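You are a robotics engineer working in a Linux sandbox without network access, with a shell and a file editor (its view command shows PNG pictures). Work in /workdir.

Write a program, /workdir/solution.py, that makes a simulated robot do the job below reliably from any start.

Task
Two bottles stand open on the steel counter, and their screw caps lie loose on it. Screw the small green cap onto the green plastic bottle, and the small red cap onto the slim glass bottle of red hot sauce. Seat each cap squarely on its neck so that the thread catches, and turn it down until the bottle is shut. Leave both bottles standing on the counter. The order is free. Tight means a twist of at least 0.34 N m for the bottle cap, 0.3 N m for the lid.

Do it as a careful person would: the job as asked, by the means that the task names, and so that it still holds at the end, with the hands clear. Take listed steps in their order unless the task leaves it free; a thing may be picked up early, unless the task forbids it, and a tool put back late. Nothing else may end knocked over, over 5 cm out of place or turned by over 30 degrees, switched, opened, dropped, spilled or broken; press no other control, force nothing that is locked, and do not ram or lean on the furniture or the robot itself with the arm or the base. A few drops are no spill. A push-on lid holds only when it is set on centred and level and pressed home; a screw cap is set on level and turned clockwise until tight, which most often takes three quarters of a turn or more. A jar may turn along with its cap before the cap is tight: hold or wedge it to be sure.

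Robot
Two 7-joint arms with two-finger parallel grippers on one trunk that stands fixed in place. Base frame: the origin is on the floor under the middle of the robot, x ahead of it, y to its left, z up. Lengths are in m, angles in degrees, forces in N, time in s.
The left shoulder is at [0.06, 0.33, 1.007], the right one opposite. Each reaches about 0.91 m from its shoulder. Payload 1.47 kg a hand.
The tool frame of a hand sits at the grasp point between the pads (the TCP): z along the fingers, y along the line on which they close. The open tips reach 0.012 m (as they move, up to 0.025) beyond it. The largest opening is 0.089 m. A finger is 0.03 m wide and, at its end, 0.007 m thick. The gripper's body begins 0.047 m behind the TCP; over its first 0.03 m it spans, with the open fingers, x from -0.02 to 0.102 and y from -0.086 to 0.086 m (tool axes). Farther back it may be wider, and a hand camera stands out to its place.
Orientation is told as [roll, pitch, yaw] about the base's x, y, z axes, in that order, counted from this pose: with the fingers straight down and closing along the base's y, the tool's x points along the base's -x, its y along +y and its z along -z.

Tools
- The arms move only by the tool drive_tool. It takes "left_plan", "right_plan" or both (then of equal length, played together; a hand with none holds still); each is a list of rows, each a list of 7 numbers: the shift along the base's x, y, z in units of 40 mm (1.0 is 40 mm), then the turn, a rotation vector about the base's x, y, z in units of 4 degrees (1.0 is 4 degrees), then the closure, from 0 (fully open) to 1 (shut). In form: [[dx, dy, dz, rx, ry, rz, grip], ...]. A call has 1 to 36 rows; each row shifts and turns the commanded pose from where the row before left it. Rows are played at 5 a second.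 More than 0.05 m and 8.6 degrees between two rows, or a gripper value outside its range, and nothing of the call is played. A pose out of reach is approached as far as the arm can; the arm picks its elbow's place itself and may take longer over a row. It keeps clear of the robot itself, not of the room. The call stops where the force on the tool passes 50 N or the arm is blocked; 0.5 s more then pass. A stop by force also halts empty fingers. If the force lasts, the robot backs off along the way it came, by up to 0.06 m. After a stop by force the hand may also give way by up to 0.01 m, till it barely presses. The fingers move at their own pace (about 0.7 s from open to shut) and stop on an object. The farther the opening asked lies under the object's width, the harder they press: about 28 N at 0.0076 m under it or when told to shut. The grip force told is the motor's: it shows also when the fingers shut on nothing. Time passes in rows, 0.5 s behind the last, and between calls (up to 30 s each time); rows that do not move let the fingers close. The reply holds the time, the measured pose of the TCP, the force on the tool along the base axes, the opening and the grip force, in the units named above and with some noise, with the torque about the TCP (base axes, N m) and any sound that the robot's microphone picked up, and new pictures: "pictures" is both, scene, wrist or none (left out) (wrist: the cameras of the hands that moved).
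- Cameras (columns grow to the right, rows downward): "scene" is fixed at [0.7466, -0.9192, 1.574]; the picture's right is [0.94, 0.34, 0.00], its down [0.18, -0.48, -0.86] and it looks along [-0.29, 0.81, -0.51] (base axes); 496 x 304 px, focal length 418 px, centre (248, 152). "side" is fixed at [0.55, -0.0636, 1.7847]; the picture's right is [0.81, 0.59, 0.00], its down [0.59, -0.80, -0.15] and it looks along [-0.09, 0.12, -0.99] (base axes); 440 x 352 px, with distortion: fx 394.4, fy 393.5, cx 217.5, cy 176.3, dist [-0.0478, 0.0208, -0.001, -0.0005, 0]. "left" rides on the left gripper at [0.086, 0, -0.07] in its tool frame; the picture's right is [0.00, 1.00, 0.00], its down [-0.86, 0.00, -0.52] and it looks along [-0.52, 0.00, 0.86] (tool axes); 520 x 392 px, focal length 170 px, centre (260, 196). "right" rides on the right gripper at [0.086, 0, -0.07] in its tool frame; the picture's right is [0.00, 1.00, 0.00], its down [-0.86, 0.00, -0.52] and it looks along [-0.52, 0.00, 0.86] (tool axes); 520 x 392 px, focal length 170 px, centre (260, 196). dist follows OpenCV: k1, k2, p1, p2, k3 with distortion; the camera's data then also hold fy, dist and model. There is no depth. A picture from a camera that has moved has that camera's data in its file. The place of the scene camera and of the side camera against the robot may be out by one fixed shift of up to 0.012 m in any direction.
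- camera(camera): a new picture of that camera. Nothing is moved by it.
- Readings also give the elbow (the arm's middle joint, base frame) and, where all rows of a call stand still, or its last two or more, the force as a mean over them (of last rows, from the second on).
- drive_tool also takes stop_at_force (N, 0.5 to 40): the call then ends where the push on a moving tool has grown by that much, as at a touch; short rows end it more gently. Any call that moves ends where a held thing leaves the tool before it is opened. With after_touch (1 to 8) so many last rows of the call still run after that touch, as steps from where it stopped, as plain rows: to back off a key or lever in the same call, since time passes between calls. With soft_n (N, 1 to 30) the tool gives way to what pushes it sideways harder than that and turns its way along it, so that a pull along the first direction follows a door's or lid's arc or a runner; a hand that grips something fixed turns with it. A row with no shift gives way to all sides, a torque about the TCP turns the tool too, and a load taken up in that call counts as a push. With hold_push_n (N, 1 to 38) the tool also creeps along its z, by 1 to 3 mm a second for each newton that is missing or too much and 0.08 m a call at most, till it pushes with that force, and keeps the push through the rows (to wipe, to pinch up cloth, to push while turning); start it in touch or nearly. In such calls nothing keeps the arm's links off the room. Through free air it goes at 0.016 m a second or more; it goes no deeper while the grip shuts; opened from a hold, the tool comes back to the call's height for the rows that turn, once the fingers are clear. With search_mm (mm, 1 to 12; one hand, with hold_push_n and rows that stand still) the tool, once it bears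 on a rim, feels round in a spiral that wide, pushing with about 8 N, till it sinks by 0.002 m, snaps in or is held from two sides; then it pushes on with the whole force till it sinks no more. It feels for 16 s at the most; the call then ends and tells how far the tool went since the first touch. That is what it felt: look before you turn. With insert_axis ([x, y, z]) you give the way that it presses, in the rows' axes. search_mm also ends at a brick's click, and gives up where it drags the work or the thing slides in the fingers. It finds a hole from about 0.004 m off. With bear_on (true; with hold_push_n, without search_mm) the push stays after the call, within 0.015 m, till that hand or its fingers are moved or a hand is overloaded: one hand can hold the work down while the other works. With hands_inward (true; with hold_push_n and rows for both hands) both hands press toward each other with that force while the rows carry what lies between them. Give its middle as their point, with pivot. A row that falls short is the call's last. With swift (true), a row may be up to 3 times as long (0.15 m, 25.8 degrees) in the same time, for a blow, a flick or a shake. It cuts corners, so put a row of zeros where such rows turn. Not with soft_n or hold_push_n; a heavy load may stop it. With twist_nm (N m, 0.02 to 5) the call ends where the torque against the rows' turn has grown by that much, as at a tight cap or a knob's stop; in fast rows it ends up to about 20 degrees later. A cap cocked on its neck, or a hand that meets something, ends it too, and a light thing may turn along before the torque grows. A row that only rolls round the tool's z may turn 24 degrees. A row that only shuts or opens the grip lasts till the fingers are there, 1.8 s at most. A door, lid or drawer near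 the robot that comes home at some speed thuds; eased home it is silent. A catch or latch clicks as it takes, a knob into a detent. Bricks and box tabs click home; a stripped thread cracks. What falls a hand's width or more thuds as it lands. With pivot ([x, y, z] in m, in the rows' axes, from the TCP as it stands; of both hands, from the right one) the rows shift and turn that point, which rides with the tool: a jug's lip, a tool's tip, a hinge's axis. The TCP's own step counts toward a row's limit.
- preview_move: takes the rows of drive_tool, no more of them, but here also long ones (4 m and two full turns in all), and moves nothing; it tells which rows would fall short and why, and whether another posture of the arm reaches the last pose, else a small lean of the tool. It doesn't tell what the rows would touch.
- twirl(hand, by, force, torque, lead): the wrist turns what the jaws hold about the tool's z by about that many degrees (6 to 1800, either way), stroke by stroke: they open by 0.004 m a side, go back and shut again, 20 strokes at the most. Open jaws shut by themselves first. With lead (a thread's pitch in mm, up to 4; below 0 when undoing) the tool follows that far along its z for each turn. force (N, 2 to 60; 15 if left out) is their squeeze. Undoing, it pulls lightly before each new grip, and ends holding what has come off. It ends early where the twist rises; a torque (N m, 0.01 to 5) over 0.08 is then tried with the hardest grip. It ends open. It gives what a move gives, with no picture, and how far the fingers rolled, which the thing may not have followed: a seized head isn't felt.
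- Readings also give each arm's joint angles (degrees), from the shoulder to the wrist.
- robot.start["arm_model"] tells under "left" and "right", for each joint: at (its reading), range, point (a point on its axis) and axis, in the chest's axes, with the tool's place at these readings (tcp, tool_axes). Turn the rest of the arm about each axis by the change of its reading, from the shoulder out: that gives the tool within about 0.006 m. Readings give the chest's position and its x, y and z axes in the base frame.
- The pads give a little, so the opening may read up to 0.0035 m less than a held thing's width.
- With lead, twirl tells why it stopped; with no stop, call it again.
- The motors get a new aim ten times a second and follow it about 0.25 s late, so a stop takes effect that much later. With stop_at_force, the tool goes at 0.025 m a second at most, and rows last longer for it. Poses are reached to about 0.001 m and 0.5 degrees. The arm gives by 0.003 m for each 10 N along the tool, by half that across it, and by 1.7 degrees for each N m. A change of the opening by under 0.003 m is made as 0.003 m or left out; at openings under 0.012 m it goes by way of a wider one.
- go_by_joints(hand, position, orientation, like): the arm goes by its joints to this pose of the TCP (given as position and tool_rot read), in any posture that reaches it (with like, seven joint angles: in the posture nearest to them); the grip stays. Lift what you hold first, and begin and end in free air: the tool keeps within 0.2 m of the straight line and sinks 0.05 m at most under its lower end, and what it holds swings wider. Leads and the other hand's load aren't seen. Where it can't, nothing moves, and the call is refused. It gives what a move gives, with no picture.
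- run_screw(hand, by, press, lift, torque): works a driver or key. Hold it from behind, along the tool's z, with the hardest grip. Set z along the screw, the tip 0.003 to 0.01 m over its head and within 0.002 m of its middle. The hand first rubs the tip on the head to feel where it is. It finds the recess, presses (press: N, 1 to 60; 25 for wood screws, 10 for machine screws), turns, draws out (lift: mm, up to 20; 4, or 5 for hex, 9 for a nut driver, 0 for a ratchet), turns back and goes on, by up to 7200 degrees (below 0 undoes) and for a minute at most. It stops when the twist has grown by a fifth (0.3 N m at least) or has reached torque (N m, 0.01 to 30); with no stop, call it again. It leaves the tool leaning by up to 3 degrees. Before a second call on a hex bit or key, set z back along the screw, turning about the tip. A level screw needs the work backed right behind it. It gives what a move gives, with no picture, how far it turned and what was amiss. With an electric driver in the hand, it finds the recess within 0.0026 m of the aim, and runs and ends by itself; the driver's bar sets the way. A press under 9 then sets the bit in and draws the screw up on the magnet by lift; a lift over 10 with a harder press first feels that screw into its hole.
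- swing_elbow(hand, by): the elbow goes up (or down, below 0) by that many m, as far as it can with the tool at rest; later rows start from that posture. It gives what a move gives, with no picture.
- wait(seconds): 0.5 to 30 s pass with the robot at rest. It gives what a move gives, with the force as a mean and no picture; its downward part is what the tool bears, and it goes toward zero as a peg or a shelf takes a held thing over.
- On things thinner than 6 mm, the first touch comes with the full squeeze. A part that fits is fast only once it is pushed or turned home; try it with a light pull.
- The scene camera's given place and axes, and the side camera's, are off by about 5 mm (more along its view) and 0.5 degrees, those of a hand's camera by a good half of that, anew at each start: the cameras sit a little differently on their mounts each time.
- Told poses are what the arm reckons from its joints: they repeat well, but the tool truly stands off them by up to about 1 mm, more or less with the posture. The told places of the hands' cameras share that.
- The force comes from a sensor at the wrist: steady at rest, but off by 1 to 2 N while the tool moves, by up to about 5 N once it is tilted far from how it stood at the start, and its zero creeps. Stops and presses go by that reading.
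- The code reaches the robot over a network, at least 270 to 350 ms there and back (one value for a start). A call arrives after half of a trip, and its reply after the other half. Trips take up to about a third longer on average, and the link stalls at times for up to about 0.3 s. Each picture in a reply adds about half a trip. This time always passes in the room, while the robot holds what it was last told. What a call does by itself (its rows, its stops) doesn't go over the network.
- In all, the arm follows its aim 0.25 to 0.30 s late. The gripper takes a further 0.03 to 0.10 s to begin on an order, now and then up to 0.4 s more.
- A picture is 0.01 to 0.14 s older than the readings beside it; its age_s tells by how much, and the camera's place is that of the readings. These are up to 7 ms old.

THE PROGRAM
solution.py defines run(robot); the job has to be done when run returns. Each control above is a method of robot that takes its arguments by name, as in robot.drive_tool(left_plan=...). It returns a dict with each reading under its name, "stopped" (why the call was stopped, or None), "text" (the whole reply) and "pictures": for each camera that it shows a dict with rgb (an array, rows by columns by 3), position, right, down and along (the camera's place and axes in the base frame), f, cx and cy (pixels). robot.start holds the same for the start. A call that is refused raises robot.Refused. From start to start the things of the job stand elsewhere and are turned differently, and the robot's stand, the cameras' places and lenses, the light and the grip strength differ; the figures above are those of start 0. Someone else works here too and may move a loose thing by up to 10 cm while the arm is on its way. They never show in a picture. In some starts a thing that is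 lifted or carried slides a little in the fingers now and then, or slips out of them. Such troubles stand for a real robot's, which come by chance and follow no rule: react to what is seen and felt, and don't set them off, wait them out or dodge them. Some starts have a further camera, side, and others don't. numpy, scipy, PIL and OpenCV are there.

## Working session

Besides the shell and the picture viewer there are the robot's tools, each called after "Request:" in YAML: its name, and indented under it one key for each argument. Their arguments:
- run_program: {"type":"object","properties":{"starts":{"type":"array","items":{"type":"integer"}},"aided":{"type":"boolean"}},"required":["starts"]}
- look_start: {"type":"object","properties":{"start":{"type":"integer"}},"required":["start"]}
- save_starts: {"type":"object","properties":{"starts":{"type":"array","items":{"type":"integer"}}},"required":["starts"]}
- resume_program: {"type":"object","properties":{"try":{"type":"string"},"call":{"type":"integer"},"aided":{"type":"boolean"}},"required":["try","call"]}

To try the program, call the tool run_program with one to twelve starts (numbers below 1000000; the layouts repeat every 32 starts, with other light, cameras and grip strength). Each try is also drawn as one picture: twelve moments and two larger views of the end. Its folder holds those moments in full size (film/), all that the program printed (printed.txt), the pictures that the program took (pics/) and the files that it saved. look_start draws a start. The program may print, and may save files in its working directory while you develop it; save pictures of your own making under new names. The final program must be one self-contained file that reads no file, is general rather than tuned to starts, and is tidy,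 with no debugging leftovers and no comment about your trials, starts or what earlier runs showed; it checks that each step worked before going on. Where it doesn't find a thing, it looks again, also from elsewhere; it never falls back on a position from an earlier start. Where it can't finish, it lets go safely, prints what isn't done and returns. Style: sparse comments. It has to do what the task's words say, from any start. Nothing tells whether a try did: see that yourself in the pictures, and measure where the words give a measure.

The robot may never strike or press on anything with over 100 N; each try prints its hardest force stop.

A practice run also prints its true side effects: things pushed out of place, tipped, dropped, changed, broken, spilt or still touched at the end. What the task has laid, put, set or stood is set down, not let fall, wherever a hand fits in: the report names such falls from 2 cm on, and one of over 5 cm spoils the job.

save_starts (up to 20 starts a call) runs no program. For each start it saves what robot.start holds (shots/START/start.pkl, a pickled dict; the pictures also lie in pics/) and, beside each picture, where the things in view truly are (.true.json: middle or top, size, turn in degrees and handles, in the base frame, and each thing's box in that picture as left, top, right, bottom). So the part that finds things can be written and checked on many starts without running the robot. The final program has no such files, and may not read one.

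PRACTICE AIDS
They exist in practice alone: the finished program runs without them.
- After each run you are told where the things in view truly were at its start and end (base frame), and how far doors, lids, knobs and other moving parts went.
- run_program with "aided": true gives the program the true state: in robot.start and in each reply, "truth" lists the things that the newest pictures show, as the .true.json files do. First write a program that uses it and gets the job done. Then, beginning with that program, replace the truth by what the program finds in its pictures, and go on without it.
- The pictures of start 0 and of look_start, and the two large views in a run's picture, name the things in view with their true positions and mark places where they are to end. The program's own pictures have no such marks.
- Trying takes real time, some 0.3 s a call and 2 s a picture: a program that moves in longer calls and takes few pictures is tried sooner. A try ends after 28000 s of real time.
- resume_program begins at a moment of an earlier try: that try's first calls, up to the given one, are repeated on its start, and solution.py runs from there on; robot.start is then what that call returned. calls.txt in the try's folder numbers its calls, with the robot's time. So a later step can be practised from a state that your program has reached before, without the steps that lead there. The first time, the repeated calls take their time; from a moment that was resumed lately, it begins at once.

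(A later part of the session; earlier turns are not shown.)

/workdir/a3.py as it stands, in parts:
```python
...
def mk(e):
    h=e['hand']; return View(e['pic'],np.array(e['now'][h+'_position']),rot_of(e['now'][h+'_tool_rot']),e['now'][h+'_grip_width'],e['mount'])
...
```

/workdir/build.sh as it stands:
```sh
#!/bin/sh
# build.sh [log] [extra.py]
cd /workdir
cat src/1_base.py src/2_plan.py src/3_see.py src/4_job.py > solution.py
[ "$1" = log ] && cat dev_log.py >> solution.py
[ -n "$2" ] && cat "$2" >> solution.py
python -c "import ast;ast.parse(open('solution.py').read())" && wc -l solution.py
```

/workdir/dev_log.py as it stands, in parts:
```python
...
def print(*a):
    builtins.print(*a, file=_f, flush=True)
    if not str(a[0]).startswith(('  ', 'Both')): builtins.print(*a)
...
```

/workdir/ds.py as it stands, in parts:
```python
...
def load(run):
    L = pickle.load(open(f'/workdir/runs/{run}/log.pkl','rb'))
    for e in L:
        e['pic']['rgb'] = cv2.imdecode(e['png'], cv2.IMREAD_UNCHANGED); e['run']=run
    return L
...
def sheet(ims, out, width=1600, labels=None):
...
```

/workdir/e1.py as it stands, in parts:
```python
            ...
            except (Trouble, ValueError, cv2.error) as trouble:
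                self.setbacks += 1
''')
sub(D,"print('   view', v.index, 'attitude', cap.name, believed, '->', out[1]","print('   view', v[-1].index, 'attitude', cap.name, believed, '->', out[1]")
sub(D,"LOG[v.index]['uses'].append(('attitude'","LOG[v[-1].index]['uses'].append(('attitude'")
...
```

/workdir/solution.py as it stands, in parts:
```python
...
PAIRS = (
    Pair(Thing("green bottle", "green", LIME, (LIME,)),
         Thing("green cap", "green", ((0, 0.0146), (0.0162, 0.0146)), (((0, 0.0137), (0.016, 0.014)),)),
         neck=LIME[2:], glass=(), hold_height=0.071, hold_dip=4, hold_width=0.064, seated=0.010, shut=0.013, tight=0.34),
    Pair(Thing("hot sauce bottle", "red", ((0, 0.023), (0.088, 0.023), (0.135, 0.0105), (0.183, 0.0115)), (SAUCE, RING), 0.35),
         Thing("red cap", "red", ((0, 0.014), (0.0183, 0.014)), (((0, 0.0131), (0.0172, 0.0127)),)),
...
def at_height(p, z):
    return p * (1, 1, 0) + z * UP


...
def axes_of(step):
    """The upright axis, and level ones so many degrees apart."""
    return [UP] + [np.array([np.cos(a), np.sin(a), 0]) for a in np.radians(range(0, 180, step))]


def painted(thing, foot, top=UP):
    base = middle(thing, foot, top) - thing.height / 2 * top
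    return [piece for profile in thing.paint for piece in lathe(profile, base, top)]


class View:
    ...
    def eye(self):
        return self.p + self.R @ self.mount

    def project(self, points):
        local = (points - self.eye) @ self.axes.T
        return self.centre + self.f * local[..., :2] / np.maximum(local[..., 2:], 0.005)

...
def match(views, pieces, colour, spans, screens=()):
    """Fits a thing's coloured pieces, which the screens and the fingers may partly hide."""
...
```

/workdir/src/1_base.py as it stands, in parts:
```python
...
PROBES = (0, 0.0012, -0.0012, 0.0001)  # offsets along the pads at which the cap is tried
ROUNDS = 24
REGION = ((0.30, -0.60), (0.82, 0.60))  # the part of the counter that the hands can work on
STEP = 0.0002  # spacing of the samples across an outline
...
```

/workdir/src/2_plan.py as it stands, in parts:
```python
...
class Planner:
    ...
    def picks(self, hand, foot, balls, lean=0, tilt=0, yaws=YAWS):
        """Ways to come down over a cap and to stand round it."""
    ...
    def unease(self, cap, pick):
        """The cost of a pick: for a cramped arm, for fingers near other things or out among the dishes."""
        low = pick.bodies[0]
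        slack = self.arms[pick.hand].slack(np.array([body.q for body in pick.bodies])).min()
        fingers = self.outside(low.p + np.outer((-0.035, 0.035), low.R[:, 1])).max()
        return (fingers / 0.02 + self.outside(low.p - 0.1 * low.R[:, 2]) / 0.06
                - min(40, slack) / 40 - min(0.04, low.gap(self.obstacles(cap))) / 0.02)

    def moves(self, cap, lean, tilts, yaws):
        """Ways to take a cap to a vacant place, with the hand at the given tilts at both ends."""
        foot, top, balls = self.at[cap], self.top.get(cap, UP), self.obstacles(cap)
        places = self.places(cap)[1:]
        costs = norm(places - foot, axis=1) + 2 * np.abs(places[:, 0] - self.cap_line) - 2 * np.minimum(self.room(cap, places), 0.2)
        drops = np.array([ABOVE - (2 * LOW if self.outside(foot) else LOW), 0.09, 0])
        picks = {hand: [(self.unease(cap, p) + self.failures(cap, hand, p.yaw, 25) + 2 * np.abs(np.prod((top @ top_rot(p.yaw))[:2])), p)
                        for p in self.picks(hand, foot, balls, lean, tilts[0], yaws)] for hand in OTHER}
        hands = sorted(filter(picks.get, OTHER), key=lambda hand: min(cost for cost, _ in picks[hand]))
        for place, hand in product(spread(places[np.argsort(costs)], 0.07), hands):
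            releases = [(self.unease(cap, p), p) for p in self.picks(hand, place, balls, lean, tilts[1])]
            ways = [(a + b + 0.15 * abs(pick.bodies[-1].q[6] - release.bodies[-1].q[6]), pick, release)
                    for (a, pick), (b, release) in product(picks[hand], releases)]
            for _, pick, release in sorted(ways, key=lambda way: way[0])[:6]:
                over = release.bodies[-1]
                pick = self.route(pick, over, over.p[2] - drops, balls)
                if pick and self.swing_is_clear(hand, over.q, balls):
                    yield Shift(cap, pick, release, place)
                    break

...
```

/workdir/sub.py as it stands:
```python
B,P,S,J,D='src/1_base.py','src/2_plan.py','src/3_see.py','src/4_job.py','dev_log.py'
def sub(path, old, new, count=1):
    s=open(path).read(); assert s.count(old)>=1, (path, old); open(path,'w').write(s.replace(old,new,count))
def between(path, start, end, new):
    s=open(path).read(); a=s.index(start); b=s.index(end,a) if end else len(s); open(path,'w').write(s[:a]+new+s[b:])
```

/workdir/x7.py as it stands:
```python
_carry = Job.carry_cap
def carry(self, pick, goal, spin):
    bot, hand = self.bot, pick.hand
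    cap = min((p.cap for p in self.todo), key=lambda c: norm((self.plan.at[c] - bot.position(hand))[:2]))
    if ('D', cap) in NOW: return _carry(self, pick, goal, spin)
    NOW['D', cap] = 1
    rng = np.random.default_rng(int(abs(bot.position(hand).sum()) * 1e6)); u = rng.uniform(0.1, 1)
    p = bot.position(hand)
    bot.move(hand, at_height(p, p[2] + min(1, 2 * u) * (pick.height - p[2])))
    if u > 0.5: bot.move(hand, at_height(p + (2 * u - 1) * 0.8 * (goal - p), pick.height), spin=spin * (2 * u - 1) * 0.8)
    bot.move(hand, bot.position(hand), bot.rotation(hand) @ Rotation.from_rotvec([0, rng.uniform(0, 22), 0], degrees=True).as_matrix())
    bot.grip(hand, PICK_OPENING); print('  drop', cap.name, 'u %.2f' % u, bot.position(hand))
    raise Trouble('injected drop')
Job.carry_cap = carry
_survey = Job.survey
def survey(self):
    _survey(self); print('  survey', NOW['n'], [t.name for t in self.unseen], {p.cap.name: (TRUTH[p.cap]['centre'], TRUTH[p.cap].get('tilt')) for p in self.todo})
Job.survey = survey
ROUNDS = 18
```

```bash
cd /workdir; grep -E "step|shift|drop|survey|Looking|attitude|twirl|stop|end t|Both|Not done" runs/033_start44/dev.txt | cut -c1-210
```

```text
  survey 14 [] {'green cap': ([0.53, -0.18, 0.808], 0), 'red cap': ([0.53, 0.28, 0.809], 0)}
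  step 14 green cap left 45.0 [0. 0. 0.] lift 0.0 True
  drop green cap u 0.25 [ 0.5298 -0.1809  0.9138]
Looking again: injected drop.
  survey 75 [] {'green cap': ([0.549, -0.181, 0.808], 180), 'red cap': ([0.53, 0.28, 0.809], 0)}
  step 75 green cap left 60.0 [0. 0. 0.] lift 0.0 True
   view 24 attitude green cap [0.   0.   0.02] -> [-0.     -0.     -1.2536] true tilt 180
Looking again: the green cap has turned over.
  survey 133 [] {'green cap': ([0.549, -0.181, 0.808], 180), 'red cap': ([0.53, 0.28, 0.809], 0)}
  step 133 green cap right -5.0 [ 0.05 -0.1   0.  ] lift 0.004 False
  step 155 red cap right 40.0 [ 0.    -0.175  0.   ] lift 0.004 True
  drop red cap u 0.44 [0.5295 0.281  1.0189]
Looking again: injected drop.
  survey 238 [] {'green cap': ([0.549, -0.181, 0.808], 180), 'red cap': ([0.584, 0.389, 0.809], 180)}
  step 238 red cap right 15.0 [0. 0. 0.] lift 0.0 True
   view 62 attitude red cap [0.   0.   0.02] -> [-0.     -0.     -1.5808] true tilt 180
Looking again: the red cap has turned over.
  survey 303 [] {'green cap': ([0.549, -0.181, 0.808], 180), 'red cap': ([0.584, 0.389, 0.809], 180)}
  shift 303 green cap left from [ 0.5495 -0.1805  0.8   ] [-0. -0. -1.] -180 35 35 to [ 0.5245 -0.2055  0.8   ] -180 35 height 0.888
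   view 74 attitude green cap [-0.     -0.     -1.2736] -> [-0.    -0.    -2.201] true tilt 180
  survey 338 [] {'green cap': ([0.525, -0.207, 0.808], 180), 'red cap': ([0.584, 0.389, 0.809], 180)}
  shift 338 green cap right from [ 0.525  -0.2062  0.8   ] [ 0.  0. -1.] 135 0 55 to [ 0.525  -0.2312  0.8   ] -180 -35 height 0.853
   view 80 attitude green cap [ 0.    0.   -0.02] -> [-0.     -0.     -0.6862] true tilt 180
  survey 377 [] {'green cap': ([0.514, -0.232, 0.815], 90), 'red cap': ([0.584, 0.389, 0.809], 180)}
  shift 377 green cap right from [ 0.5141 -0.2309  0.8   ] [-1. -0. -0.] 90 35 35 to [ 0.5141 -0.2559  0.8   ] 120 35 height 0.858
   view 86 attitude green cap [-0.02 -0.   -0.  ] -> [-0.019 -0.    -0.   ] true tilt 90
  survey 412 [] {'green cap': ([0.514, -0.256, 0.815], 90), 'red cap': ([0.584, 0.389, 0.809], 180)}
  shift 412 green cap right from [ 0.5133 -0.2555  0.8   ] [-0.866 -0.5    0.   ] 29.999999999999996 0 0 to [ 0.5133 -0.2805  0.8   ] 120 55 height 0.853
   view 92 attitude green cap [-0.0173 -0.01    0.    ] -> [-0.202  -0.0899 -0.    ] true tilt 90
  survey 449 [] {'green cap': ([0.504, -0.267, 0.808], 0), 'red cap': ([0.584, 0.389, 0.809], 180)}
  step 449 green cap left 20.0 [0. 0. 0.] lift 0.0 True
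   view 103 attitude green cap [0.   0.   0.02] -> [0.     0.     0.7098] true tilt 0
   twirl 720 the twist at the wrist rose to the torque asked for 243.0 w 0.044 z 0.9588 {'red cap': (0.809, 180), 'green cap': (0.938, 0)}
  shift 506 red cap left from [0.5821 0.3913 0.8   ] [-0. -0. -1.] 150 35 35 to [0.5321 0.3913 0.8   ] 150 35 height 0.888
   view 109 attitude red cap [-0.     -0.     -1.6008] -> [-0.     -0.     -3.6049] true tilt 180
  survey 541 [] {'red cap': ([0.533, 0.391, 0.809], 180)}
  shift 541 red cap left from [0.5306 0.3936 0.8   ] [ 0. -0. -1.] 150 0 55 to [0.5306 0.4186 0.8   ] -180 -35 height 0.853
   view 115 attitude red cap [ 0.   -0.   -0.02] -> [-0.     -0.     -1.5993] true tilt 180
  survey 580 [] {'red cap': ([0.524, 0.416, 0.814], 90)}
  shift 580 red cap left from [0.5223 0.4179 0.8   ] [-1. -0. -0.] -180 0 0 to [0.5223 0.4679 0.8   ] -135 0 height 0.853
   view 121 attitude red cap [-0.02 -0.   -0.  ] -> [-0.6263 -0.     -0.    ] true tilt 90
  survey 615 [] {'red cap': ([0.525, 0.466, 0.814], 90)}
  shift 615 red cap left from [0.5233 0.4689 0.8   ] [-0.7071 -0.7071  0.    ] 45.0 0 0 to [0.5233 0.4439 0.8   ] 150 55 height 0.853
   view 127 attitude red cap [-0.0141 -0.0141  0.    ] -> [-0.0912 -0.1012 -0.    ] true tilt 90
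  survey 652 [] {'red cap': ([0.514, 0.457, 0.809], 0)}
  step 652 red cap right 15.0 [0. 0. 0.] lift 0.0 True
   view 138 attitude red cap [0.   0.   0.02] -> [0.    0.    0.714] true tilt 0
   twirl 720 the twist at the wrist rose to the torque asked for 242.0 w 0.0412 z 0.9967 {'red cap': (0.978, 0), 'green cap': (0.938, 0)}
  step 710 green cap left 20.0 [-0.048   0.1008  0.    ] lift 0.004 False
  step 732 red cap left -85.0 [0.0031 0.1758 0.    ] lift 0.004 False
  survey 769 [] {}
Both bottles are shut and stand on the counter.
  end t 1548.0 calls 769 pics 155
```

```bash
cd /workdir && python - <<'EOF'
from sub import *
sub(P,'''            releases = [(self.unease(cap, p), p) for p in self.picks(hand, place, balls, lean, tilts[1])]
''','''            releases = [(self.unease(cap, p), p) for p in self.picks(hand, place, balls, lean, tilts[1])]
            if tilts[1] < 0:  # the next pick has to come from the opposite side
                onward = [p.yaw % 360 - 180 for p in self.picks(hand, place, balls)]
                releases = [(cost + 2 * (p.yaw not in onward), p) for cost, p in releases]
''')
sub(B,"ROUNDS = 24\n","ROUNDS = 40\nPATIENCE = 8  # rounds in a row that may end in trouble\n")
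sub(J,'''                self.setbacks += 1
                print(f"Looking again: {trouble}.")
''','''                print(f"Setback: {trouble}.")
                self.setbacks += 1
                if self.setbacks == PATIENCE:
                    break
''')
EOF
export OMP_NUM_THREADS=1; python tplan.py 16 17 4 drop; python tplan.py 1 2 4 drop; ./build.sh log x7.py
```

```text
16 red cap [0.7   0.085] down  | g l y-70 c1.6 sh[-5 15] | SHIFT r l [-17  10] t35,35 y120,15 h0.89 | SHIFT r l [0 3] t55,-35 y30,-165 h0.85 | SHIFT r l [ 0 -2] t0,55 y15,30 h0.85 | r r y-10 c0.8 sh[-5  0] 2.9s
1 green cap [ 0.695 -0.052] down  | r r y5 c0.6 sh[ 0 -2] | SHIFT g l [-15 -12] t35,35 y-165,-180 h0.89 | SHIFT g r [ 0 -2] t55,-35 y135,-45 h0.85 | SHIFT g r [ 0 -2] t0,55 y135,135 h0.85 | g l y40 c0.1 3.1s
1339 solution.py
```

Request:
run_program:
  starts: [39,40,41,45,46,47,49,50,63,64,65,66]
  aided: true

```text
start 39: the program ran to its end; ended at 1546 s after 750 calls; force stops 0; side effects: none; picture: runs/034_start39/film.png
truly, at the start (base frame, m): lime juice bottle middle [0.512, -0.242, 0.871], turned 76.0 degrees; hot sauce bottle middle [0.564, -0.078, 0.891], turned -11.0 degrees; lid middle [0.58, 0.28, 0.809], turned 180.0 degrees; bottle cap middle [0.58, -0.18, 0.808], turned 180.0 degrees
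truly, at the end (base frame, m): lime juice bottle middle [0.511, -0.24, 0.871], turned 68.0 degrees; hot sauce bottle middle [0.565, -0.079, 0.891], turned -19.0 degrees
truly, parts that move: right counter drawer slides from 0 (shut) to 380 (open) mm: 0 at the start, 0 to 0 on the way, 0 at the end; left counter drawer slides from 0 (shut) to 380 (open) mm: 0 at the start, 0 to 0 on the way, 0 at the end; left press dial turns from 0 (shut) to 240 (open) degrees: 0 at the start, 0 to 0 on the way, 0 at the end; tomato ketchup bottle flip lid turns from 0 (shut) to 150 (open) degrees: -0 at the start, -0 to -0 on the way, -0 at the end
Setback: injected drop.
Setback: injected drop.
Setback: the fingers did not find the counter round the red cap.
Setback: the fingers did not find the counter round the red cap.
Setback: the fingers did not find the counter round the red cap.
Setback: the fingers did not find the counter round the red cap.

start 40: the program ran to its end; ended at 931 s after 470 calls; force stops 0; side effects: lime bottle/cap was dropped, not set down; hot sauce/cap was dropped, not set down; picture: runs/034_start40/film.png
truly, at the start (base frame, m): lime juice bottle middle [0.549, 0.029, 0.871], turned 174.0 degrees; hot sauce bottle middle [0.54, 0.117, 0.891], turned 15.0 degrees; bottle cap middle [0.53, -0.23, 0.808], turned 180.0 degrees
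truly, at the end (base frame, m): lime juice bottle middle [0.546, 0.016, 0.871], turned 176.0 degrees; hot sauce bottle middle [0.54, 0.117, 0.891], turned 15.0 degrees
truly, parts that move: right counter drawer slides from 0 (shut) to 380 (open) mm: 0 at the start, 0 to 0 on the way, 0 at the end; left counter drawer slides from 0 (shut) to 380 (open) mm: 0 at the start, 0 to 0 on the way, 0 at the end; dial turns from 0 (shut) to 355 (open) degrees: 0 at the start, 0 to 0 on the way, 0 at the end; left press dial turns from 0 (shut) to 240 (open) degrees: 0 at the start, 0 to 0 on the way, 0 at the end
Setback: injected drop.
Setback: injected drop.
Setback: the green cap has turned over.
Setback: what the hand held has slipped out.
Setback: the green cap has turned over.

start 41: the program ran to its end; ended at 893 s after 463 calls; force stops 0; side effects: none; picture: runs/034_start41/film.png
truly, at the start (base frame, m): lime juice bottle middle [0.574, -0.016, 0.871], turned 29.0 degrees; hot sauce bottle middle [0.472, 0.116, 0.891], turned 150.0 degrees; bottle cap middle [0.53, -0.18, 0.808], turned 180.0 degrees; lid middle [0.53, 0.28, 0.809], turned 180.0 degrees
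truly, at the end (base frame, m): lime juice bottle middle [0.574, -0.017, 0.871], turned 34.0 degrees; hot sauce bottle middle [0.472, 0.115, 0.891], turned 150.0 degrees
truly, parts that move: right counter drawer slides from 0 (shut) to 380 (open) mm: 0 at the start, 0 to 0 on the way, 0 at the end; left counter drawer slides from 0 (shut) to 380 (open) mm: 0 at the start, 0 to 0 on the way, 0 at the end; left press dial turns from 0 (shut) to 240 (open) degrees: 0 at the start, 0 to 0 on the way, 0 at the end
Setback: injected drop.
Setback: injected drop.
Setback: the green cap has turned over.

start 45: the program ran to its end; ended at 1210 s after 622 calls; force stops 0; side effects: none; picture: runs/034_start45/film.png
truly, at the start (base frame, m): lime juice bottle middle [0.479, -0.261, 0.871], turned -36.0 degrees; hot sauce bottle middle [0.611, 0.235, 0.891], turned -145.0 degrees; bottle cap middle [0.53, -0.18, 0.808], turned 180.0 degrees
truly, at the end (base frame, m): lime juice bottle middle [0.481, -0.262, 0.871], turned -35.0 degrees; hot sauce bottle middle [0.612, 0.237, 0.891], turned -150.0 degrees; bottle cap middle [0.481, -0.262, 0.938], turned -99.0 degrees
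truly, parts that move: right counter drawer slides from 0 (shut) to 380 (open) mm: 0 at the start, 0 to 0 on the way, 0 at the end; left counter drawer slides from 0 (shut) to 380 (open) mm: 0 at the start, 0 to 0 on the way, 0 at the end; left press dial turns from 0 (shut) to 240 (open) degrees: 0 at the start, 0 to 0 on the way, 0 at the end; left press lid turns from 0 (shut) to 42 (open) degrees: 17.5 at the start, 17.5 to 17.5 on the way, 17.5 at the end; dial turns from 0 (shut) to 355 (open) degrees: 0 at the start, 0 to 0 on the way, 0 at the end
Setback: injected drop.
Setback: the red cap has turned over.
Setback: injected drop.
Setback: the green cap has turned over.

start 46: the program ran to its end; ended at 2030 s after 1029 calls; force stops 0; side effects: hot sauce/cap was dropped, not set down; lime bottle/cap was dropped, not set down; picture: runs/034_start46/film.png
truly, at the start (base frame, m): lime juice bottle middle [0.545, 0.148, 0.871], turned 80.0 degrees; hot sauce bottle middle [0.469, 0.343, 0.891], turned -33.0 degrees; bottle cap middle [0.53, -0.18, 0.808], turned 180.0 degrees; lid middle [0.53, 0.28, 0.809], turned 180.0 degrees
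truly, at the end (base frame, m): lime juice bottle middle [0.545, 0.136, 0.871], turned 85.0 degrees; hot sauce bottle middle [0.469, 0.348, 0.891], turned -30.0 degrees; lid middle [0.469, 0.348, 0.977], turned -93.0 degrees
truly, parts that move: right counter drawer slides from 0 (shut) to 380 (open) mm: 0 at the start, 0 to 0 on the way, 0 at the end; left counter drawer slides from 0 (shut) to 380 (open) mm: 0 at the start, 0 to 0 on the way, 0 at the end; left press dial turns from 0 (shut) to 240 (open) degrees: 0 at the start, 0 to 0 on the way, 0 at the end; dial turns from 0 (shut) to 355 (open) degrees: 0 at the start, 0 to 0 on the way, 0 at the end
Setback: injected drop.
Setback: the green cap has turned over.
Setback: injected drop.
Setback: the red cap has turned over.
Setback: what the hand held has slipped out.
Setback: the green cap has turned over.
Setback: the green cap has turned over.
Setback: the green cap has turned over.
Setback: the green cap has turned over.
Setback: the green cap has turned over.
Setback: the green cap has turned over.

start 47: the program ran to its end; ended at 1433 s after 702 calls; force stops 0; side effects: none; picture: runs/034_start47/film.png
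truly, at the start (base frame, m): lime juice bottle middle [0.474, -0.078, 0.871], turned -156.0 degrees; hot sauce bottle middle [0.594, -0.087, 0.891], turned -51.0 degrees; lid middle [0.48, 0.18, 0.809], turned 180.0 degrees; bottle cap middle [0.48, -0.28, 0.808], turned 180.0 degrees
truly, at the end (base frame, m): lime juice bottle middle [0.474, -0.076, 0.871], turned -156.0 degrees; hot sauce bottle middle [0.54, -0.033, 0.891], turned -51.0 degrees
truly, parts that move: right counter drawer slides from 0 (shut) to 380 (open) mm: 0 at the start, 0 to 0 on the way, 0 at the end; tomato ketchup bottle flip lid turns from 0 (shut) to 150 (open) degrees: -0 at the start, -0 to -0 on the way, -0 at the end; dial turns from 0 (shut) to 355 (open) degrees: 0 at the start, 0 to 0 on the way, 0 at the end; left press dial turns from 0 (shut) to 240 (open) degrees: 0 at the start, 0 to 0 on the way, 0 at the end; left counter drawer slides from 0 (shut) to 380 (open) mm: 0 at the start, 0 to 0 on the way, 0 at the end
Setback: injected drop.
Setback: the fingers did not find the counter round the green cap.
Setback: injected drop.
Setback: the red cap has turned over.
Setback: the fingers did not find the counter round the green cap.
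Setback: the fingers did not find the counter round the green cap.
Setback: the fingers did not find the counter round the green cap.
Not done: the hot sauce bottle is not back in its place.

start 49: the program ran to its end; ended at 772 s after 415 calls; force stops 0; side effects: none; picture: runs/034_start49/film.png
truly, at the start (base frame, m): lime juice bottle middle [0.493, -0.029, 0.871], turned 11.0 degrees; hot sauce bottle middle [0.462, 0.246, 0.891], turned -150.0 degrees; bottle cap middle [0.53, -0.18, 0.808], turned 180.0 degrees
truly, at the end (base frame, m): lime juice bottle middle [0.491, -0.03, 0.871], turned 7.0 degrees; hot sauce bottle middle [0.464, 0.251, 0.891], turned -155.0 degrees; lid middle [0.464, 0.251, 0.978], turned -115.0 degrees
truly, parts that move: right counter drawer slides from 0 (shut) to 380 (open) mm: 0 at the start, 0 to 0 on the way, 0 at the end; left counter drawer slides from 0 (shut) to 380 (open) mm: 0 at the start, 0 to 0 on the way, 0 at the end; left press dial turns from 0 (shut) to 240 (open) degrees: 0 at the start, 0 to 0 on the way, 0 at the end; left press lid turns from 0 (shut) to 42 (open) degrees: 17.5 at the start, 17.5 to 17.5 on the way, 17.5 at the end; dial turns from 0 (shut) to 355 (open) degrees: 0 at the start, 0 to 0 on the way, 0 at the end
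Setback: injected drop.
Setback: injected drop.
Setback: the red cap has turned over.

start 50: the program ran to its end; ended at 861 s after 422 calls; force stops 0; side effects: lime bottle/cap tipped; lime bottle/cap on the floor; lime bottle/cap was dropped, not set down; picture: runs/034_start50/film.png
truly, at the start (base frame, m): lime juice bottle middle [0.561, -0.123, 0.871], turned 169.0 degrees; hot sauce bottle middle [0.551, 0.244, 0.891], turned 120.0 degrees; lid middle [0.53, 0.18, 0.809], turned 180.0 degrees
truly, at the end (base frame, m): lime juice bottle middle [0.561, -0.123, 0.871], turned 170.0 degrees; hot sauce bottle middle [0.553, 0.269, 0.891], turned 119.0 degrees; lid middle [0.553, 0.269, 0.978], turned 66.0 degrees
truly, parts that move: right counter drawer slides from 0 (shut) to 380 (open) mm: 0 at the start, 0 to 0 on the way, 0 at the end; dial turns from 0 (shut) to 355 (open) degrees: 0 at the start, 0 to 0 on the way, 0 at the end; left press dial turns from 0 (shut) to 240 (open) degrees: 0 at the start, 0 to 0 on the way, 0 at the end; left counter drawer slides from 0 (shut) to 380 (open) mm: 0 at the start, 0 to 0 on the way, 0 at the end
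Setback: injected drop.
Setback: injected drop.
Setback: the red cap has turned over.
Setback: the red cap has turned over.
Not done: the green cap is not screwed on.

start 63: the program ran to its end; ended at 1163 s after 562 calls; force stops 0; side effects: hot sauce/cap was dropped, not set down; lime bottle/cap was dropped, not set down; picture: runs/034_start63/film.png
truly, at the start (base frame, m): lime juice bottle middle [0.565, 0.077, 0.871], turned -108.0 degrees; hot sauce bottle middle [0.454, 0.165, 0.891], turned 131.0 degrees; bottle cap middle [0.48, -0.18, 0.808], turned 180.0 degrees; lid middle [0.48, 0.28, 0.809], turned 180.0 degrees
truly, at the end (base frame, m): lime juice bottle middle [0.541, 0.078, 0.871], turned -114.0 degrees; hot sauce bottle middle [0.453, 0.166, 0.891], turned 130.0 degrees; steel platter middle [0.518, -0.775, 0.825], turned 180.0 degrees
truly, parts that move: tomato ketchup bottle flip lid turns from 0 (shut) to 150 (open) degrees: -0 at the start, -0 to -0 on the way, -0 at the end; right counter drawer slides from 0 (shut) to 380 (open) mm: 0 at the start, 0 to 0 on the way, 0 at the end; left counter drawer slides from 0 (shut) to 380 (open) mm: 0 at the start, 0 to 0 on the way, 0 at the end; dial turns from 0 (shut) to 355 (open) degrees: 0 at the start, 0 to 0 on the way, 0 at the end; left press dial turns from 0 (shut) to 240 (open) degrees: 0 at the start, 0 to 0 on the way, 0 at the end
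Setback: injected drop.
Setback: the red cap has turned over.
Setback: injected drop.
Setback: the red cap has turned over.

start 64: the program ran to its end; ended at 975 s after 481 calls; force stops 0; side effects: none; picture: runs/034_start64/film.png
truly, at the start (base frame, m): lime juice bottle middle [0.559, -0.075, 0.871], turned -28.0 degrees; hot sauce bottle middle [0.599, 0.156, 0.891], turned -52.0 degrees; bottle cap middle [0.53, -0.23, 0.808], turned -180.0 degrees
truly, at the end (base frame, m): lime juice bottle middle [0.559, -0.075, 0.871], turned -28.0 degrees; hot sauce bottle middle [0.598, 0.159, 0.891], turned -55.0 degrees
truly, parts that move: right counter drawer slides from 0 (shut) to 380 (open) mm: 0 at the start, 0 to 0 on the way, 0 at the end; left counter drawer slides from 0 (shut) to 380 (open) mm: 0 at the start, 0 to 0 on the way, 0 at the end; dial turns from 0 (shut) to 355 (open) degrees: 0 at the start, 0 to 0 on the way, 0 at the end; left press dial turns from 0 (shut) to 240 (open) degrees: 0 at the start, 0 to 0 on the way, 0 at the end
Setback: injected drop.
Setback: injected drop.
Setback: the red cap has turned over.

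start 65: the program ran to its end; ended at 519 s after 267 calls; force stops 0; side effects: none; picture: runs/034_start65/film.png
truly, at the start (base frame, m): lime juice bottle middle [0.559, 0.019, 0.871], turned -168.0 degrees; hot sauce bottle middle [0.477, 0.135, 0.891], turned -16.0 degrees; lid middle [0.53, 0.23, 0.809], turned 180.0 degrees; bottle cap middle [0.53, -0.23, 0.808], turned 180.0 degrees
truly, at the end (base frame, m): lime juice bottle middle [0.56, 0.019, 0.871], turned -170.0 degrees; hot sauce bottle middle [0.477, 0.109, 0.891], turned -16.0 degrees
truly, parts that move: right counter drawer slides from 0 (shut) to 380 (open) mm: 0 at the start, 0 to 0 on the way, 0 at the end; left counter drawer slides from 0 (shut) to 380 (open) mm: 0 at the start, 0 to 0 on the way, 0 at the end; dial turns from 0 (shut) to 355 (open) degrees: 0 at the start, 0 to 0 on the way, 0 at the end; left press dial turns from 0 (shut) to 240 (open) degrees: 0 at the start, 0 to 0 on the way, 0 at the end
Setback: injected drop.
Setback: injected drop.
Not done: the red cap is not screwed on.

start 66: the program ran to its end; ended at 1142 s after 591 calls; force stops 0; side effects: none; picture: runs/034_start66/film.png
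truly, at the start (base frame, m): lime juice bottle middle [0.5, -0.106, 0.871], turned -91.0 degrees; hot sauce bottle middle [0.472, 0.166, 0.891], turned -151.0 degrees; bottle cap middle [0.53, -0.23, 0.808], turned 180.0 degrees; lid middle [0.53, 0.23, 0.809], turned 180.0 degrees
truly, at the end (base frame, m): lime juice bottle middle [0.501, -0.109, 0.871], turned -93.0 degrees; hot sauce bottle middle [0.472, 0.169, 0.891], turned -155.0 degrees
truly, parts that move: right counter drawer slides from 0 (shut) to 380 (open) mm: 0 at the start, 0 to 0 on the way, 0 at the end; dial turns from 0 (shut) to 355 (open) degrees: 0 at the start, 0 to 0 on the way, 0 at the end; left press dial turns from 0 (shut) to 240 (open) degrees: 0 at the start, 0 to 0 on the way, 0 at the end; left press lid turns from 0 (shut) to 42 (open) degrees: 17.5 at the start, 17.5 to 17.5 on the way, 17.5 at the end; left counter drawer slides from 0 (shut) to 380 (open) mm: 0 at the start, 0 to 0 on the way, 0 at the end
Setback: injected drop.
Setback: go_by_joints was refused: it found no way there; nothing moved.
Setback: injected drop.
Setback: the red cap has turned over.
Setback: the red cap has turned over.
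```

```bash
cd /workdir; for i in 65 47; do echo "== $i"; grep -E "step|shift|drop|survey|Setb|twirl|stop|end t|Both|Not done" runs/034_start$i/dev.txt | cut -c1-190; done; echo == 66; grep -B6 -A3 "refused" runs/034_start66/dev.txt | cut -c1-200 | head -14
```

```text
== 65
  survey 14 [] {'green cap': ([0.53, -0.23, 0.808], 0), 'red cap': ([0.53, 0.23, 0.809], 0)}
  step 14 green cap left 20.0 [0. 0. 0.] lift 0.0 True
  drop green cap u 0.11 [ 0.5292 -0.2307  0.8624]
Setback: injected drop.
  survey 77 [] {'green cap': ([0.558, -0.224, 0.808], 0), 'red cap': ([0.53, 0.23, 0.809], 0)}
  step 77 green cap left 35.0 [0. 0. 0.] lift 0.0 True
   twirl 720 the twist at the wrist rose to the torque asked for 262.0 w 0.044 z 0.9593 {'red cap': (0.809, 0), 'green cap': (0.938, 1)}
  step 133 red cap right 5.0 [ 0.    -0.025  0.   ] lift 0.004 True
  drop red cap u 0.97 [0.4902 0.1377 1.0428]
Setback: injected drop.
  survey 215 ['red cap'] {'red cap': ([0.894, 0.206, 0.818], 90)}
  step 215 red cap right 0.0 [0. 0. 0.] lift 0.0 True
  survey 267 ['red cap'] {'red cap': ([0.894, 0.206, 0.818], 90)}
Not done: the red cap is not screwed on.
  end t 518.4 calls 267 pics 63
== 47
  survey 14 [] {'green cap': ([0.48, -0.28, 0.808], 0), 'red cap': ([0.48, 0.18, 0.809], 0)}
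  step 14 green cap left 5.0 [0. 0. 0.] lift 0.0 True
  drop green cap u 0.68 [ 0.4787 -0.221   1.0022]
Setback: injected drop.
  survey 78 [] {'green cap': ([0.671, -0.226, 0.808], 0), 'red cap': ([0.48, 0.18, 0.809], 0)}
  step 78 green cap left -10.0 [0. 0. 0.] lift 0.0 True
Setback: the fingers did not find the counter round the green cap.
  survey 138 [] {'green cap': ([0.671, -0.226, 0.808], 0), 'red cap': ([0.48, 0.18, 0.809], 0)}
  step 138 green cap right -40.0 [ 0.  -0.3  0. ] lift 0.004 False
  step 160 red cap right -25.0 [-0.05  0.05  0.  ] lift 0.004 True
  drop red cap u 0.31 [0.4794 0.1798 0.9572]
Setback: injected drop.
  survey 243 [] {'green cap': ([0.671, -0.226, 0.808], 0), 'red cap': ([0.566, 0.133, 0.809], 180)}
  step 243 red cap right -10.0 [0. 0. 0.] lift 0.0 True
Setback: the red cap has turned over.
  survey 307 [] {'green cap': ([0.671, -0.226, 0.808], 0), 'red cap': ([0.566, 0.133, 0.809], 180)}
  shift 307 red cap left from [0.565  0.1375 0.8   ] [-0. -0. -1.] 90 0 55 to [0.49   0.1625 0.8   ] 135 -35 height 0.853
  survey 346 [] {'green cap': ([0.671, -0.226, 0.808], 0), 'red cap': ([0.484, 0.169, 0.814], 90)}
  shift 346 red cap left from [0.4851 0.1705 0.8   ] [-0.7071  0.7071  0.    ] -45.00000000000002 0 0 to [0.4851 0.1955 0.8   ] 45 55 height 0.853
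  survey 384 [] {'green cap': ([0.671, -0.226, 0.808], 0), 'red cap': ([0.495, 0.214, 0.809], 0)}
  step 384 red cap right -25.0 [0. 0. 0.] lift 0.0 True
   twirl 720 the twist at the wrist rose to the torque asked for 257.0 w 0.0412 z 0.9975 {'red cap': (0.978, 0), 'green cap': (0.808, 0)}
  shift 454 green cap right from [ 0.669 -0.223  0.8  ] None 165 35 35 to [ 0.494 -0.198  0.8  ] 120 35 height 0.888
Setback: the fingers did not find the counter round the green cap.
  survey 488 [] {'green cap': ([0.671, -0.226, 0.808], 0)}
  shift 488 green cap right from [ 0.6689 -0.2232  0.8   ] None 120 35 35 to [ 0.4939 -0.1982  0.8   ] 120 35 height 0.888
Setback: the fingers did not find the counter round the green cap.
  survey 528 [] {'green cap': ([0.671, -0.226, 0.808], 0)}
  shift 528 green cap right from [ 0.6694 -0.2214  0.8   ] None -135 35 35 to [ 0.4944 -0.1964  0.8   ] -45 35 height 0.888
Setback: the fingers did not find the counter round the green cap.
  survey 574 [] {'green cap': ([0.671, -0.226, 0.808], 0)}
  shift 574 green cap right from [ 0.6692 -0.2214  0.8   ] None -105 35 35 to [ 0.4942 -0.1964  0.8   ] -45 35 height 0.888
  survey 609 [] {'green cap': ([0.492, -0.195, 0.808], 0)}
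  step 609 green cap left -40.0 [0. 0. 0.] lift 0.0 True
   twirl 720 the twist at the wrist rose to the torque asked for 249.0 w 0.0441 z 0.9565 {'red cap': (0.978, 0), 'green cap': (0.938, 0)}
  step 666 green cap right 75.0 [0.0002 0.2979 0.    ] lift 0.004 False
  survey 702 [] {}
Not done: the hot sauce bottle is not back in its place.
  end t 1432.9 calls 702 pics 153
== 66
   view 27 sideways q 0.60 [-0.4 -1.5  0. ]
   sight grip [-0.3  0.  24.8] cap-reckoned [ 0.  -0.1  0.9] point-rim [ -0.3   1.6 -25.7]
   settle 3 [-0.2  0.   0.1]
   lower 120 right 20.0 went 15.5 True
   twirl 720 the twist at the wrist rose to the torque asked for 239.0 w 0.0429 z 0.9574 {'green cap': (0.938, 0), 'red cap': (0.809, 0)}
   view 28 call 127 locate_cap green cap q 0.53 [-0.6 -1.6  0.1]
   [stop] call 135 t 264.8 go_by_joints go_by_joints was refused: it found no way there; nothing moved [ 0.408  -0.0811  1.0621] [ 0.3013 -0.6     1.1498]
Setback: go_by_joints was refused: it found no way there; nothing moved.
   view 36 call 159 search green bottle q 0.61 [-1.1  1.8  0.5]
   view 36 call 159 search hot sauce bottle q 0.03 [-1.7  1.8  0.5]
   view 36 call 159 search red cap q 0.30 [-1.1  1.7  0.1]
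```

```bash
cd /workdir && for i in 39; do echo "== $i"; grep -E "shift|drop|Setb|lower|attitude" runs/034_start$i/dev.txt | cut -c1-170; done; echo == 46;  grep -E "shift|drop|Setb|attitude" runs/034_start46/dev.txt | cut -c1-170 | tail -32
```

```text
== 39
   lower 31 right 8.0 went 4.9 True
   lower 48 left 37.0 went 29.5 True
  drop red cap u 0.28 [0.5796 0.2804 0.9446]
Setback: injected drop.
   lower 102 left 8.0 went 4.0 True
   lower 119 right 37.0 went 28.9 True
  drop green cap u 0.40 [ 0.5798 -0.1803  0.9681]
Setback: injected drop.
  shift 162 green cap right from [ 0.7033 -0.1577  0.8   ] None 165 35 35 to [ 0.5783 -0.1827  0.8   ] -45 35 height 0.968
   view 37 attitude green cap [0.   0.   0.02] -> [-0.     -0.     -1.0834] true tilt 180
   lower 172 right 37.0 went 29.8 True
   lower 179 right 34.0 went 27.9 True
   lower 214 left 8.0 went 3.6 True
  shift 219 green cap right from [ 0.5798 -0.1835  0.8   ] [ 0. -0. -1.] 135 0 55 to [ 0.5798 -0.1085  0.8   ] -30 -35 height 0.853
   view 47 attitude green cap [ 0.   -0.   -0.02] -> [-0.     -0.     -1.1396] true tilt 180
   lower 229 right 37.0 went 29.7 True
   lower 238 right 34.0 went 28.8 True
  shift 258 green cap right from [ 0.5941 -0.1046  0.8   ] [ 0.866 -0.5   -0.   ] 150.0 0 0 to [ 0.5691 -0.1046  0.8   ] 150 55 height 0.883
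   view 53 attitude green cap [ 0.0173 -0.01   -0.    ] -> [ 0.2427 -0.108  -0.    ] true tilt 90
   lower 268 right 37.0 went 30.0 True
   lower 275 right 34.0 went 29.6 True
   view 64 attitude green cap [0.   0.   0.02] -> [0.     0.     0.7792] true tilt 0
   lower 321 right 37.0 went 29.1 True
   lower 342 right 20.0 went 14.5 True
  shift 357 red cap left from [0.7657 0.327  0.8   ] None -150 35 35 to [0.5657 0.327  0.8   ] -135 35 height 0.888
   view 70 attitude red cap [0.   0.   0.02] -> [-0.     -0.     -1.4921] true tilt 180
   lower 367 left 37.0 went 16.1 True
Setback: the fingers did not find the counter round the red cap.
  shift 391 red cap left from [0.7661 0.3268 0.8   ] [-0. -0. -1.] 150 35 35 to [0.5661 0.3268 0.8   ] 135 35 height 0.888
   view 78 attitude red cap [ 0.    0.   -0.02] -> [-0.     -0.     -2.2616] true tilt 180
   lower 401 left 37.0 went 16.9 True
Setback: the fingers did not find the counter round the red cap.
  shift 431 red cap left from [0.7662 0.3265 0.8   ] [-0. -0. -1.] -150 35 35 to [0.5662 0.3265 0.8   ] -135 35 height 0.888
   view 88 attitude red cap [ 0.    0.   -0.02] -> [-0.     -0.     -1.4059] true tilt 180
   lower 441 left 37.0 went 16.2 True
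Setback: the fingers did not find the counter round the red cap.
  shift 477 red cap left from [0.7662 0.3267 0.8   ] [-0. -0. -1.] 150 35 35 to [0.5662 0.3267 0.8   ] 135 35 height 0.888
   view 100 attitude red cap [ 0.    0.   -0.02] -> [-0.    -0.    -2.374] true tilt 180
   lower 487 left 37.0 went 15.7 True
Setback: the fingers did not find the counter round the red cap.
  shift 523 red cap left from [0.7665 0.3263 0.8   ] [-0. -0. -1.] 120 35 35 to [0.5665 0.3263 0.8   ] 135 35 height 0.888
   view 112 attitude red cap [ 0.    0.   -0.02] -> [-0.     -0.     -1.5389] true tilt 180
   lower 533 left 37.0 went 21.2 True
   lower 541 left 34.0 went 19.6 True
  shift 559 red cap left from [0.5705 0.3291 0.8   ] [ 0. -0. -1.] 135 0 55 to [0.5705 0.3041 0.8   ] 45 -35 height 0.853
   view 118 attitude red cap [ 0.   -0.   -0.02] -> [-0.     -0.     -1.7113] true tilt 168
   lower 569 left 37.0 went 29.3 True
   lower 578 left 34.0 went 28.6 True
  shift 598 red cap left from [0.5763 0.3147 0.8   ] [0.7071 0.7071 0.    ] -135.0 0 0 to [0.5763 0.2897 0.8   ] -135 55 height 0.853
   view 124 attitude red cap [0.0141 0.0141 0.    ] -> [0.1246 0.1384 0.    ] true tilt 90
   lower 608 left 37.0 went 29.4 True
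   lower 615 left 34.0 went 28.3 True
   view 135 attitude red cap [0.   0.   0.02] -> [0.     0.     0.3627] true tilt 0
   lower 661 left 37.0 went 30.0 True
   lower 677 left 21.5 went 15.5 True
   lower 709 right 8.0 went 4.0 True
   lower 731 right 8.0 went 4.0 True
== 46
   view 71 attitude green cap [-0.    -0.    -1.684] -> [-0.     -0.     -2.9686] true tilt 180
  shift 328 green cap right from [ 0.5421 -0.1422  0.8   ] [ 0.  0. -1.] 150 0 55 to [ 0.5171 -0.1422  0.8   ] 120 -35 height 0.853
   view 77 attitude green cap [ 0.    0.   -0.02] -> [-0.     -0.     -1.5486] true tilt 180
Setback: what the hand held has slipped out.
  shift 368 green cap right from [ 0.5075 -0.1225  0.8   ] [-0. -0. -1.] -75 0 55 to [ 0.5325 -0.1225  0.8   ] -45 -35 height 0.853
   view 85 attitude green cap [ 0.    0.   -0.02] -> [-0.     -0.     -0.5502] true tilt 180
  shift 407 green cap right from [ 0.5403 -0.1306  0.8   ] [ 0.7071 -0.7071  0.    ] 135.0 0 0 to [ 0.5403 -0.1556  0.8   ] 150 55 height 0.853
   view 91 attitude green cap [ 0.0141 -0.0141  0.    ] -> [0.     0.     0.3838] true tilt 90
Setback: the green cap has turned over.
   view 104 attitude green cap [0.     0.     0.4038] -> [-0.0007  0.0007  0.    ] true tilt 90
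Setback: the green cap has turned over.
  shift 497 green cap right from [ 0.5399 -0.1306  0.8   ] [-0.6691  0.7431  0.    ] -48.0 0 0 to [ 0.5399 -0.1556  0.8   ] 150 55 height 0.853
   view 114 attitude green cap [-0.0141  0.0156  0.    ] -> [ 0.1968 -0.2185 -0.    ] true tilt 90
Setback: the green cap has turned over.
  shift 541 green cap right from [ 0.5398 -0.1305  0.8   ] [ 0.6691 -0.7431 -0.    ] 132.0 0 0 to [ 0.5398 -0.1555  0.8   ] 150 55 height 0.853
   view 126 attitude green cap [ 0.2102 -0.2334 -0.    ] -> [0.     0.     0.4689] true tilt 90
Setback: the green cap has turned over.
   view 143 attitude green cap [0.     0.     0.4889] -> [-0.0007  0.0007  0.    ] true tilt 90
Setback: the green cap has turned over.
  shift 649 green cap right from [ 0.5399 -0.1303  0.8   ] [-0.6691  0.7431  0.    ] -48.0 0 0 to [ 0.5399 -0.1553  0.8   ] 150 55 height 0.853
   view 155 attitude green cap [-0.0141  0.0156  0.    ] -> [ 0.1533 -0.1702 -0.    ] true tilt 90
Setback: the green cap has turned over.
  shift 693 green cap right from [ 0.5398 -0.1304  0.8   ] [ 0.6691 -0.7431 -0.    ] 132.0 0 0 to [ 0.5398 -0.1554  0.8   ] 150 55 height 0.853
   view 167 attitude green cap [ 0.1667 -0.1851 -0.    ] -> [ 0.1898 -0.2108 -0.    ] true tilt 90
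   view 178 attitude green cap [0.   0.   0.02] -> [0.     0.     0.9001] true tilt 0
  shift 787 red cap left from [0.6579 0.446  0.8   ] [-0. -0. -1.] -120 35 35 to [0.5329 0.296  0.8   ] -150 35 height 0.888
   view 184 attitude red cap [-0.    -0.    -1.983] -> [-0.     -0.     -2.8356] true tilt 180
  shift 822 red cap left from [0.5311 0.2957 0.8   ] [ 0. -0. -1.] -150 0 55 to [0.5311 0.2707 0.8   ] -165 -35 height 0.853
   view 190 attitude red cap [ 0.   -0.   -0.02] -> [-0.     -0.     -2.3715] true tilt 180
  shift 861 red cap left from [0.5216 0.2686 0.8   ] [-0.9659 -0.2588 -0.    ] 15.000000000000018 0 0 to [0.5216 0.2936 0.8   ] 45 55 height 0.853
   view 196 attitude red cap [-0.0193 -0.0052 -0.    ] -> [-0.1761 -0.0374 -0.    ] true tilt 90
   view 212 attitude red cap [0.   0.   0.02] -> [0.     0.     0.7426] true tilt 0
```

```bash
cd /workdir && ./build.sh > /dev/null && cat > b9.py <<'EOF'
import ds, sys
from solution import *
from a3 import mk
ims=[];lab=[]
for run,idx,name,W in (('034_start46',(90,91,125,126,166,167),'green cap',50),('034_start39',(69,70,112),'red cap',150),('034_start47',(98,99),'green cap',150)):
    L=ds.load(run)
    if run[-2:]=='47': 
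        k=[i for i,e in enumerate(L) if any(u[0]=='attitude' and u[1]==name for u in e['uses'])]; idx=(k[1]-1,k[1],k[4])
    for i in idx:
        e=L[i]; v=mk(e); u=v.project(np.array(e['truth'][name]['centre'])); x0,y0=int(u[0]-W/2),int(u[1]-W/2)
        ims.append(cv2.resize(e['pic']['rgb'][y0:y0+W,x0:x0+W],(260,260) if W<100 else (520,520),interpolation=cv2.INTER_CUBIC)); lab.append(f'{run[-2:]}/{i}')
ds.sheet(ims,'v/a.png',1570,lab)
L=ds.load('034_start46'); cap=PAIRS[0].cap
for i in (91,126,167):
    vs=[mk(L[i-1]),mk(L[i])]; foot=at_height(np.array(L[i]['truth']['green cap']['centre']),0.8)
    for w in (vs,vs[:1],vs[1:]):
        q=[match(w,painted(cap,foot,a),'green',0.009*np.eye(3)[:2]) for a in axes_of(12)]; k=1+np.argmax([x[1] for x in q[1:]]); print(i,len(w),np.round(q[0][1],3),q[0][0].round(4),np.round(q[k][1],3),q[k][0].round(4))
EOF
python b9.py
```

```text
91 2 0.56 [-0.0036  0.004   0.    ] 0.548 [0.0003 0.0002 0.    ]
91 1 0.443 [-0.0005  0.0012  0.    ] 0.512 [-0.      0.0009  0.    ]
91 1 0.655 [-0.0038  0.0041  0.    ] 0.581 [0.0003 0.0001 0.    ]
126 2 0.551 [-0.0037  0.0041  0.    ] 0.533 [0.     0.0002 0.    ]
126 1 0.44 [-0.0004  0.0013  0.    ] 0.52 [-0.0005  0.0014  0.    ]
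126 1 0.645 [-0.0038  0.0041  0.    ] 0.565 [ 0.0002 -0.0003  0.    ]
167 2 0.549 [-0.0038  0.0046  0.    ] 0.536 [0.0003 0.0003 0.    ]
167 1 0.437 [0.0001 0.0009 0.    ] 0.499 [0.0004 0.0007 0.    ]
167 1 0.647 [-0.0037  0.0045  0.    ] 0.563 [0.0003 0.0003 0.    ]
```

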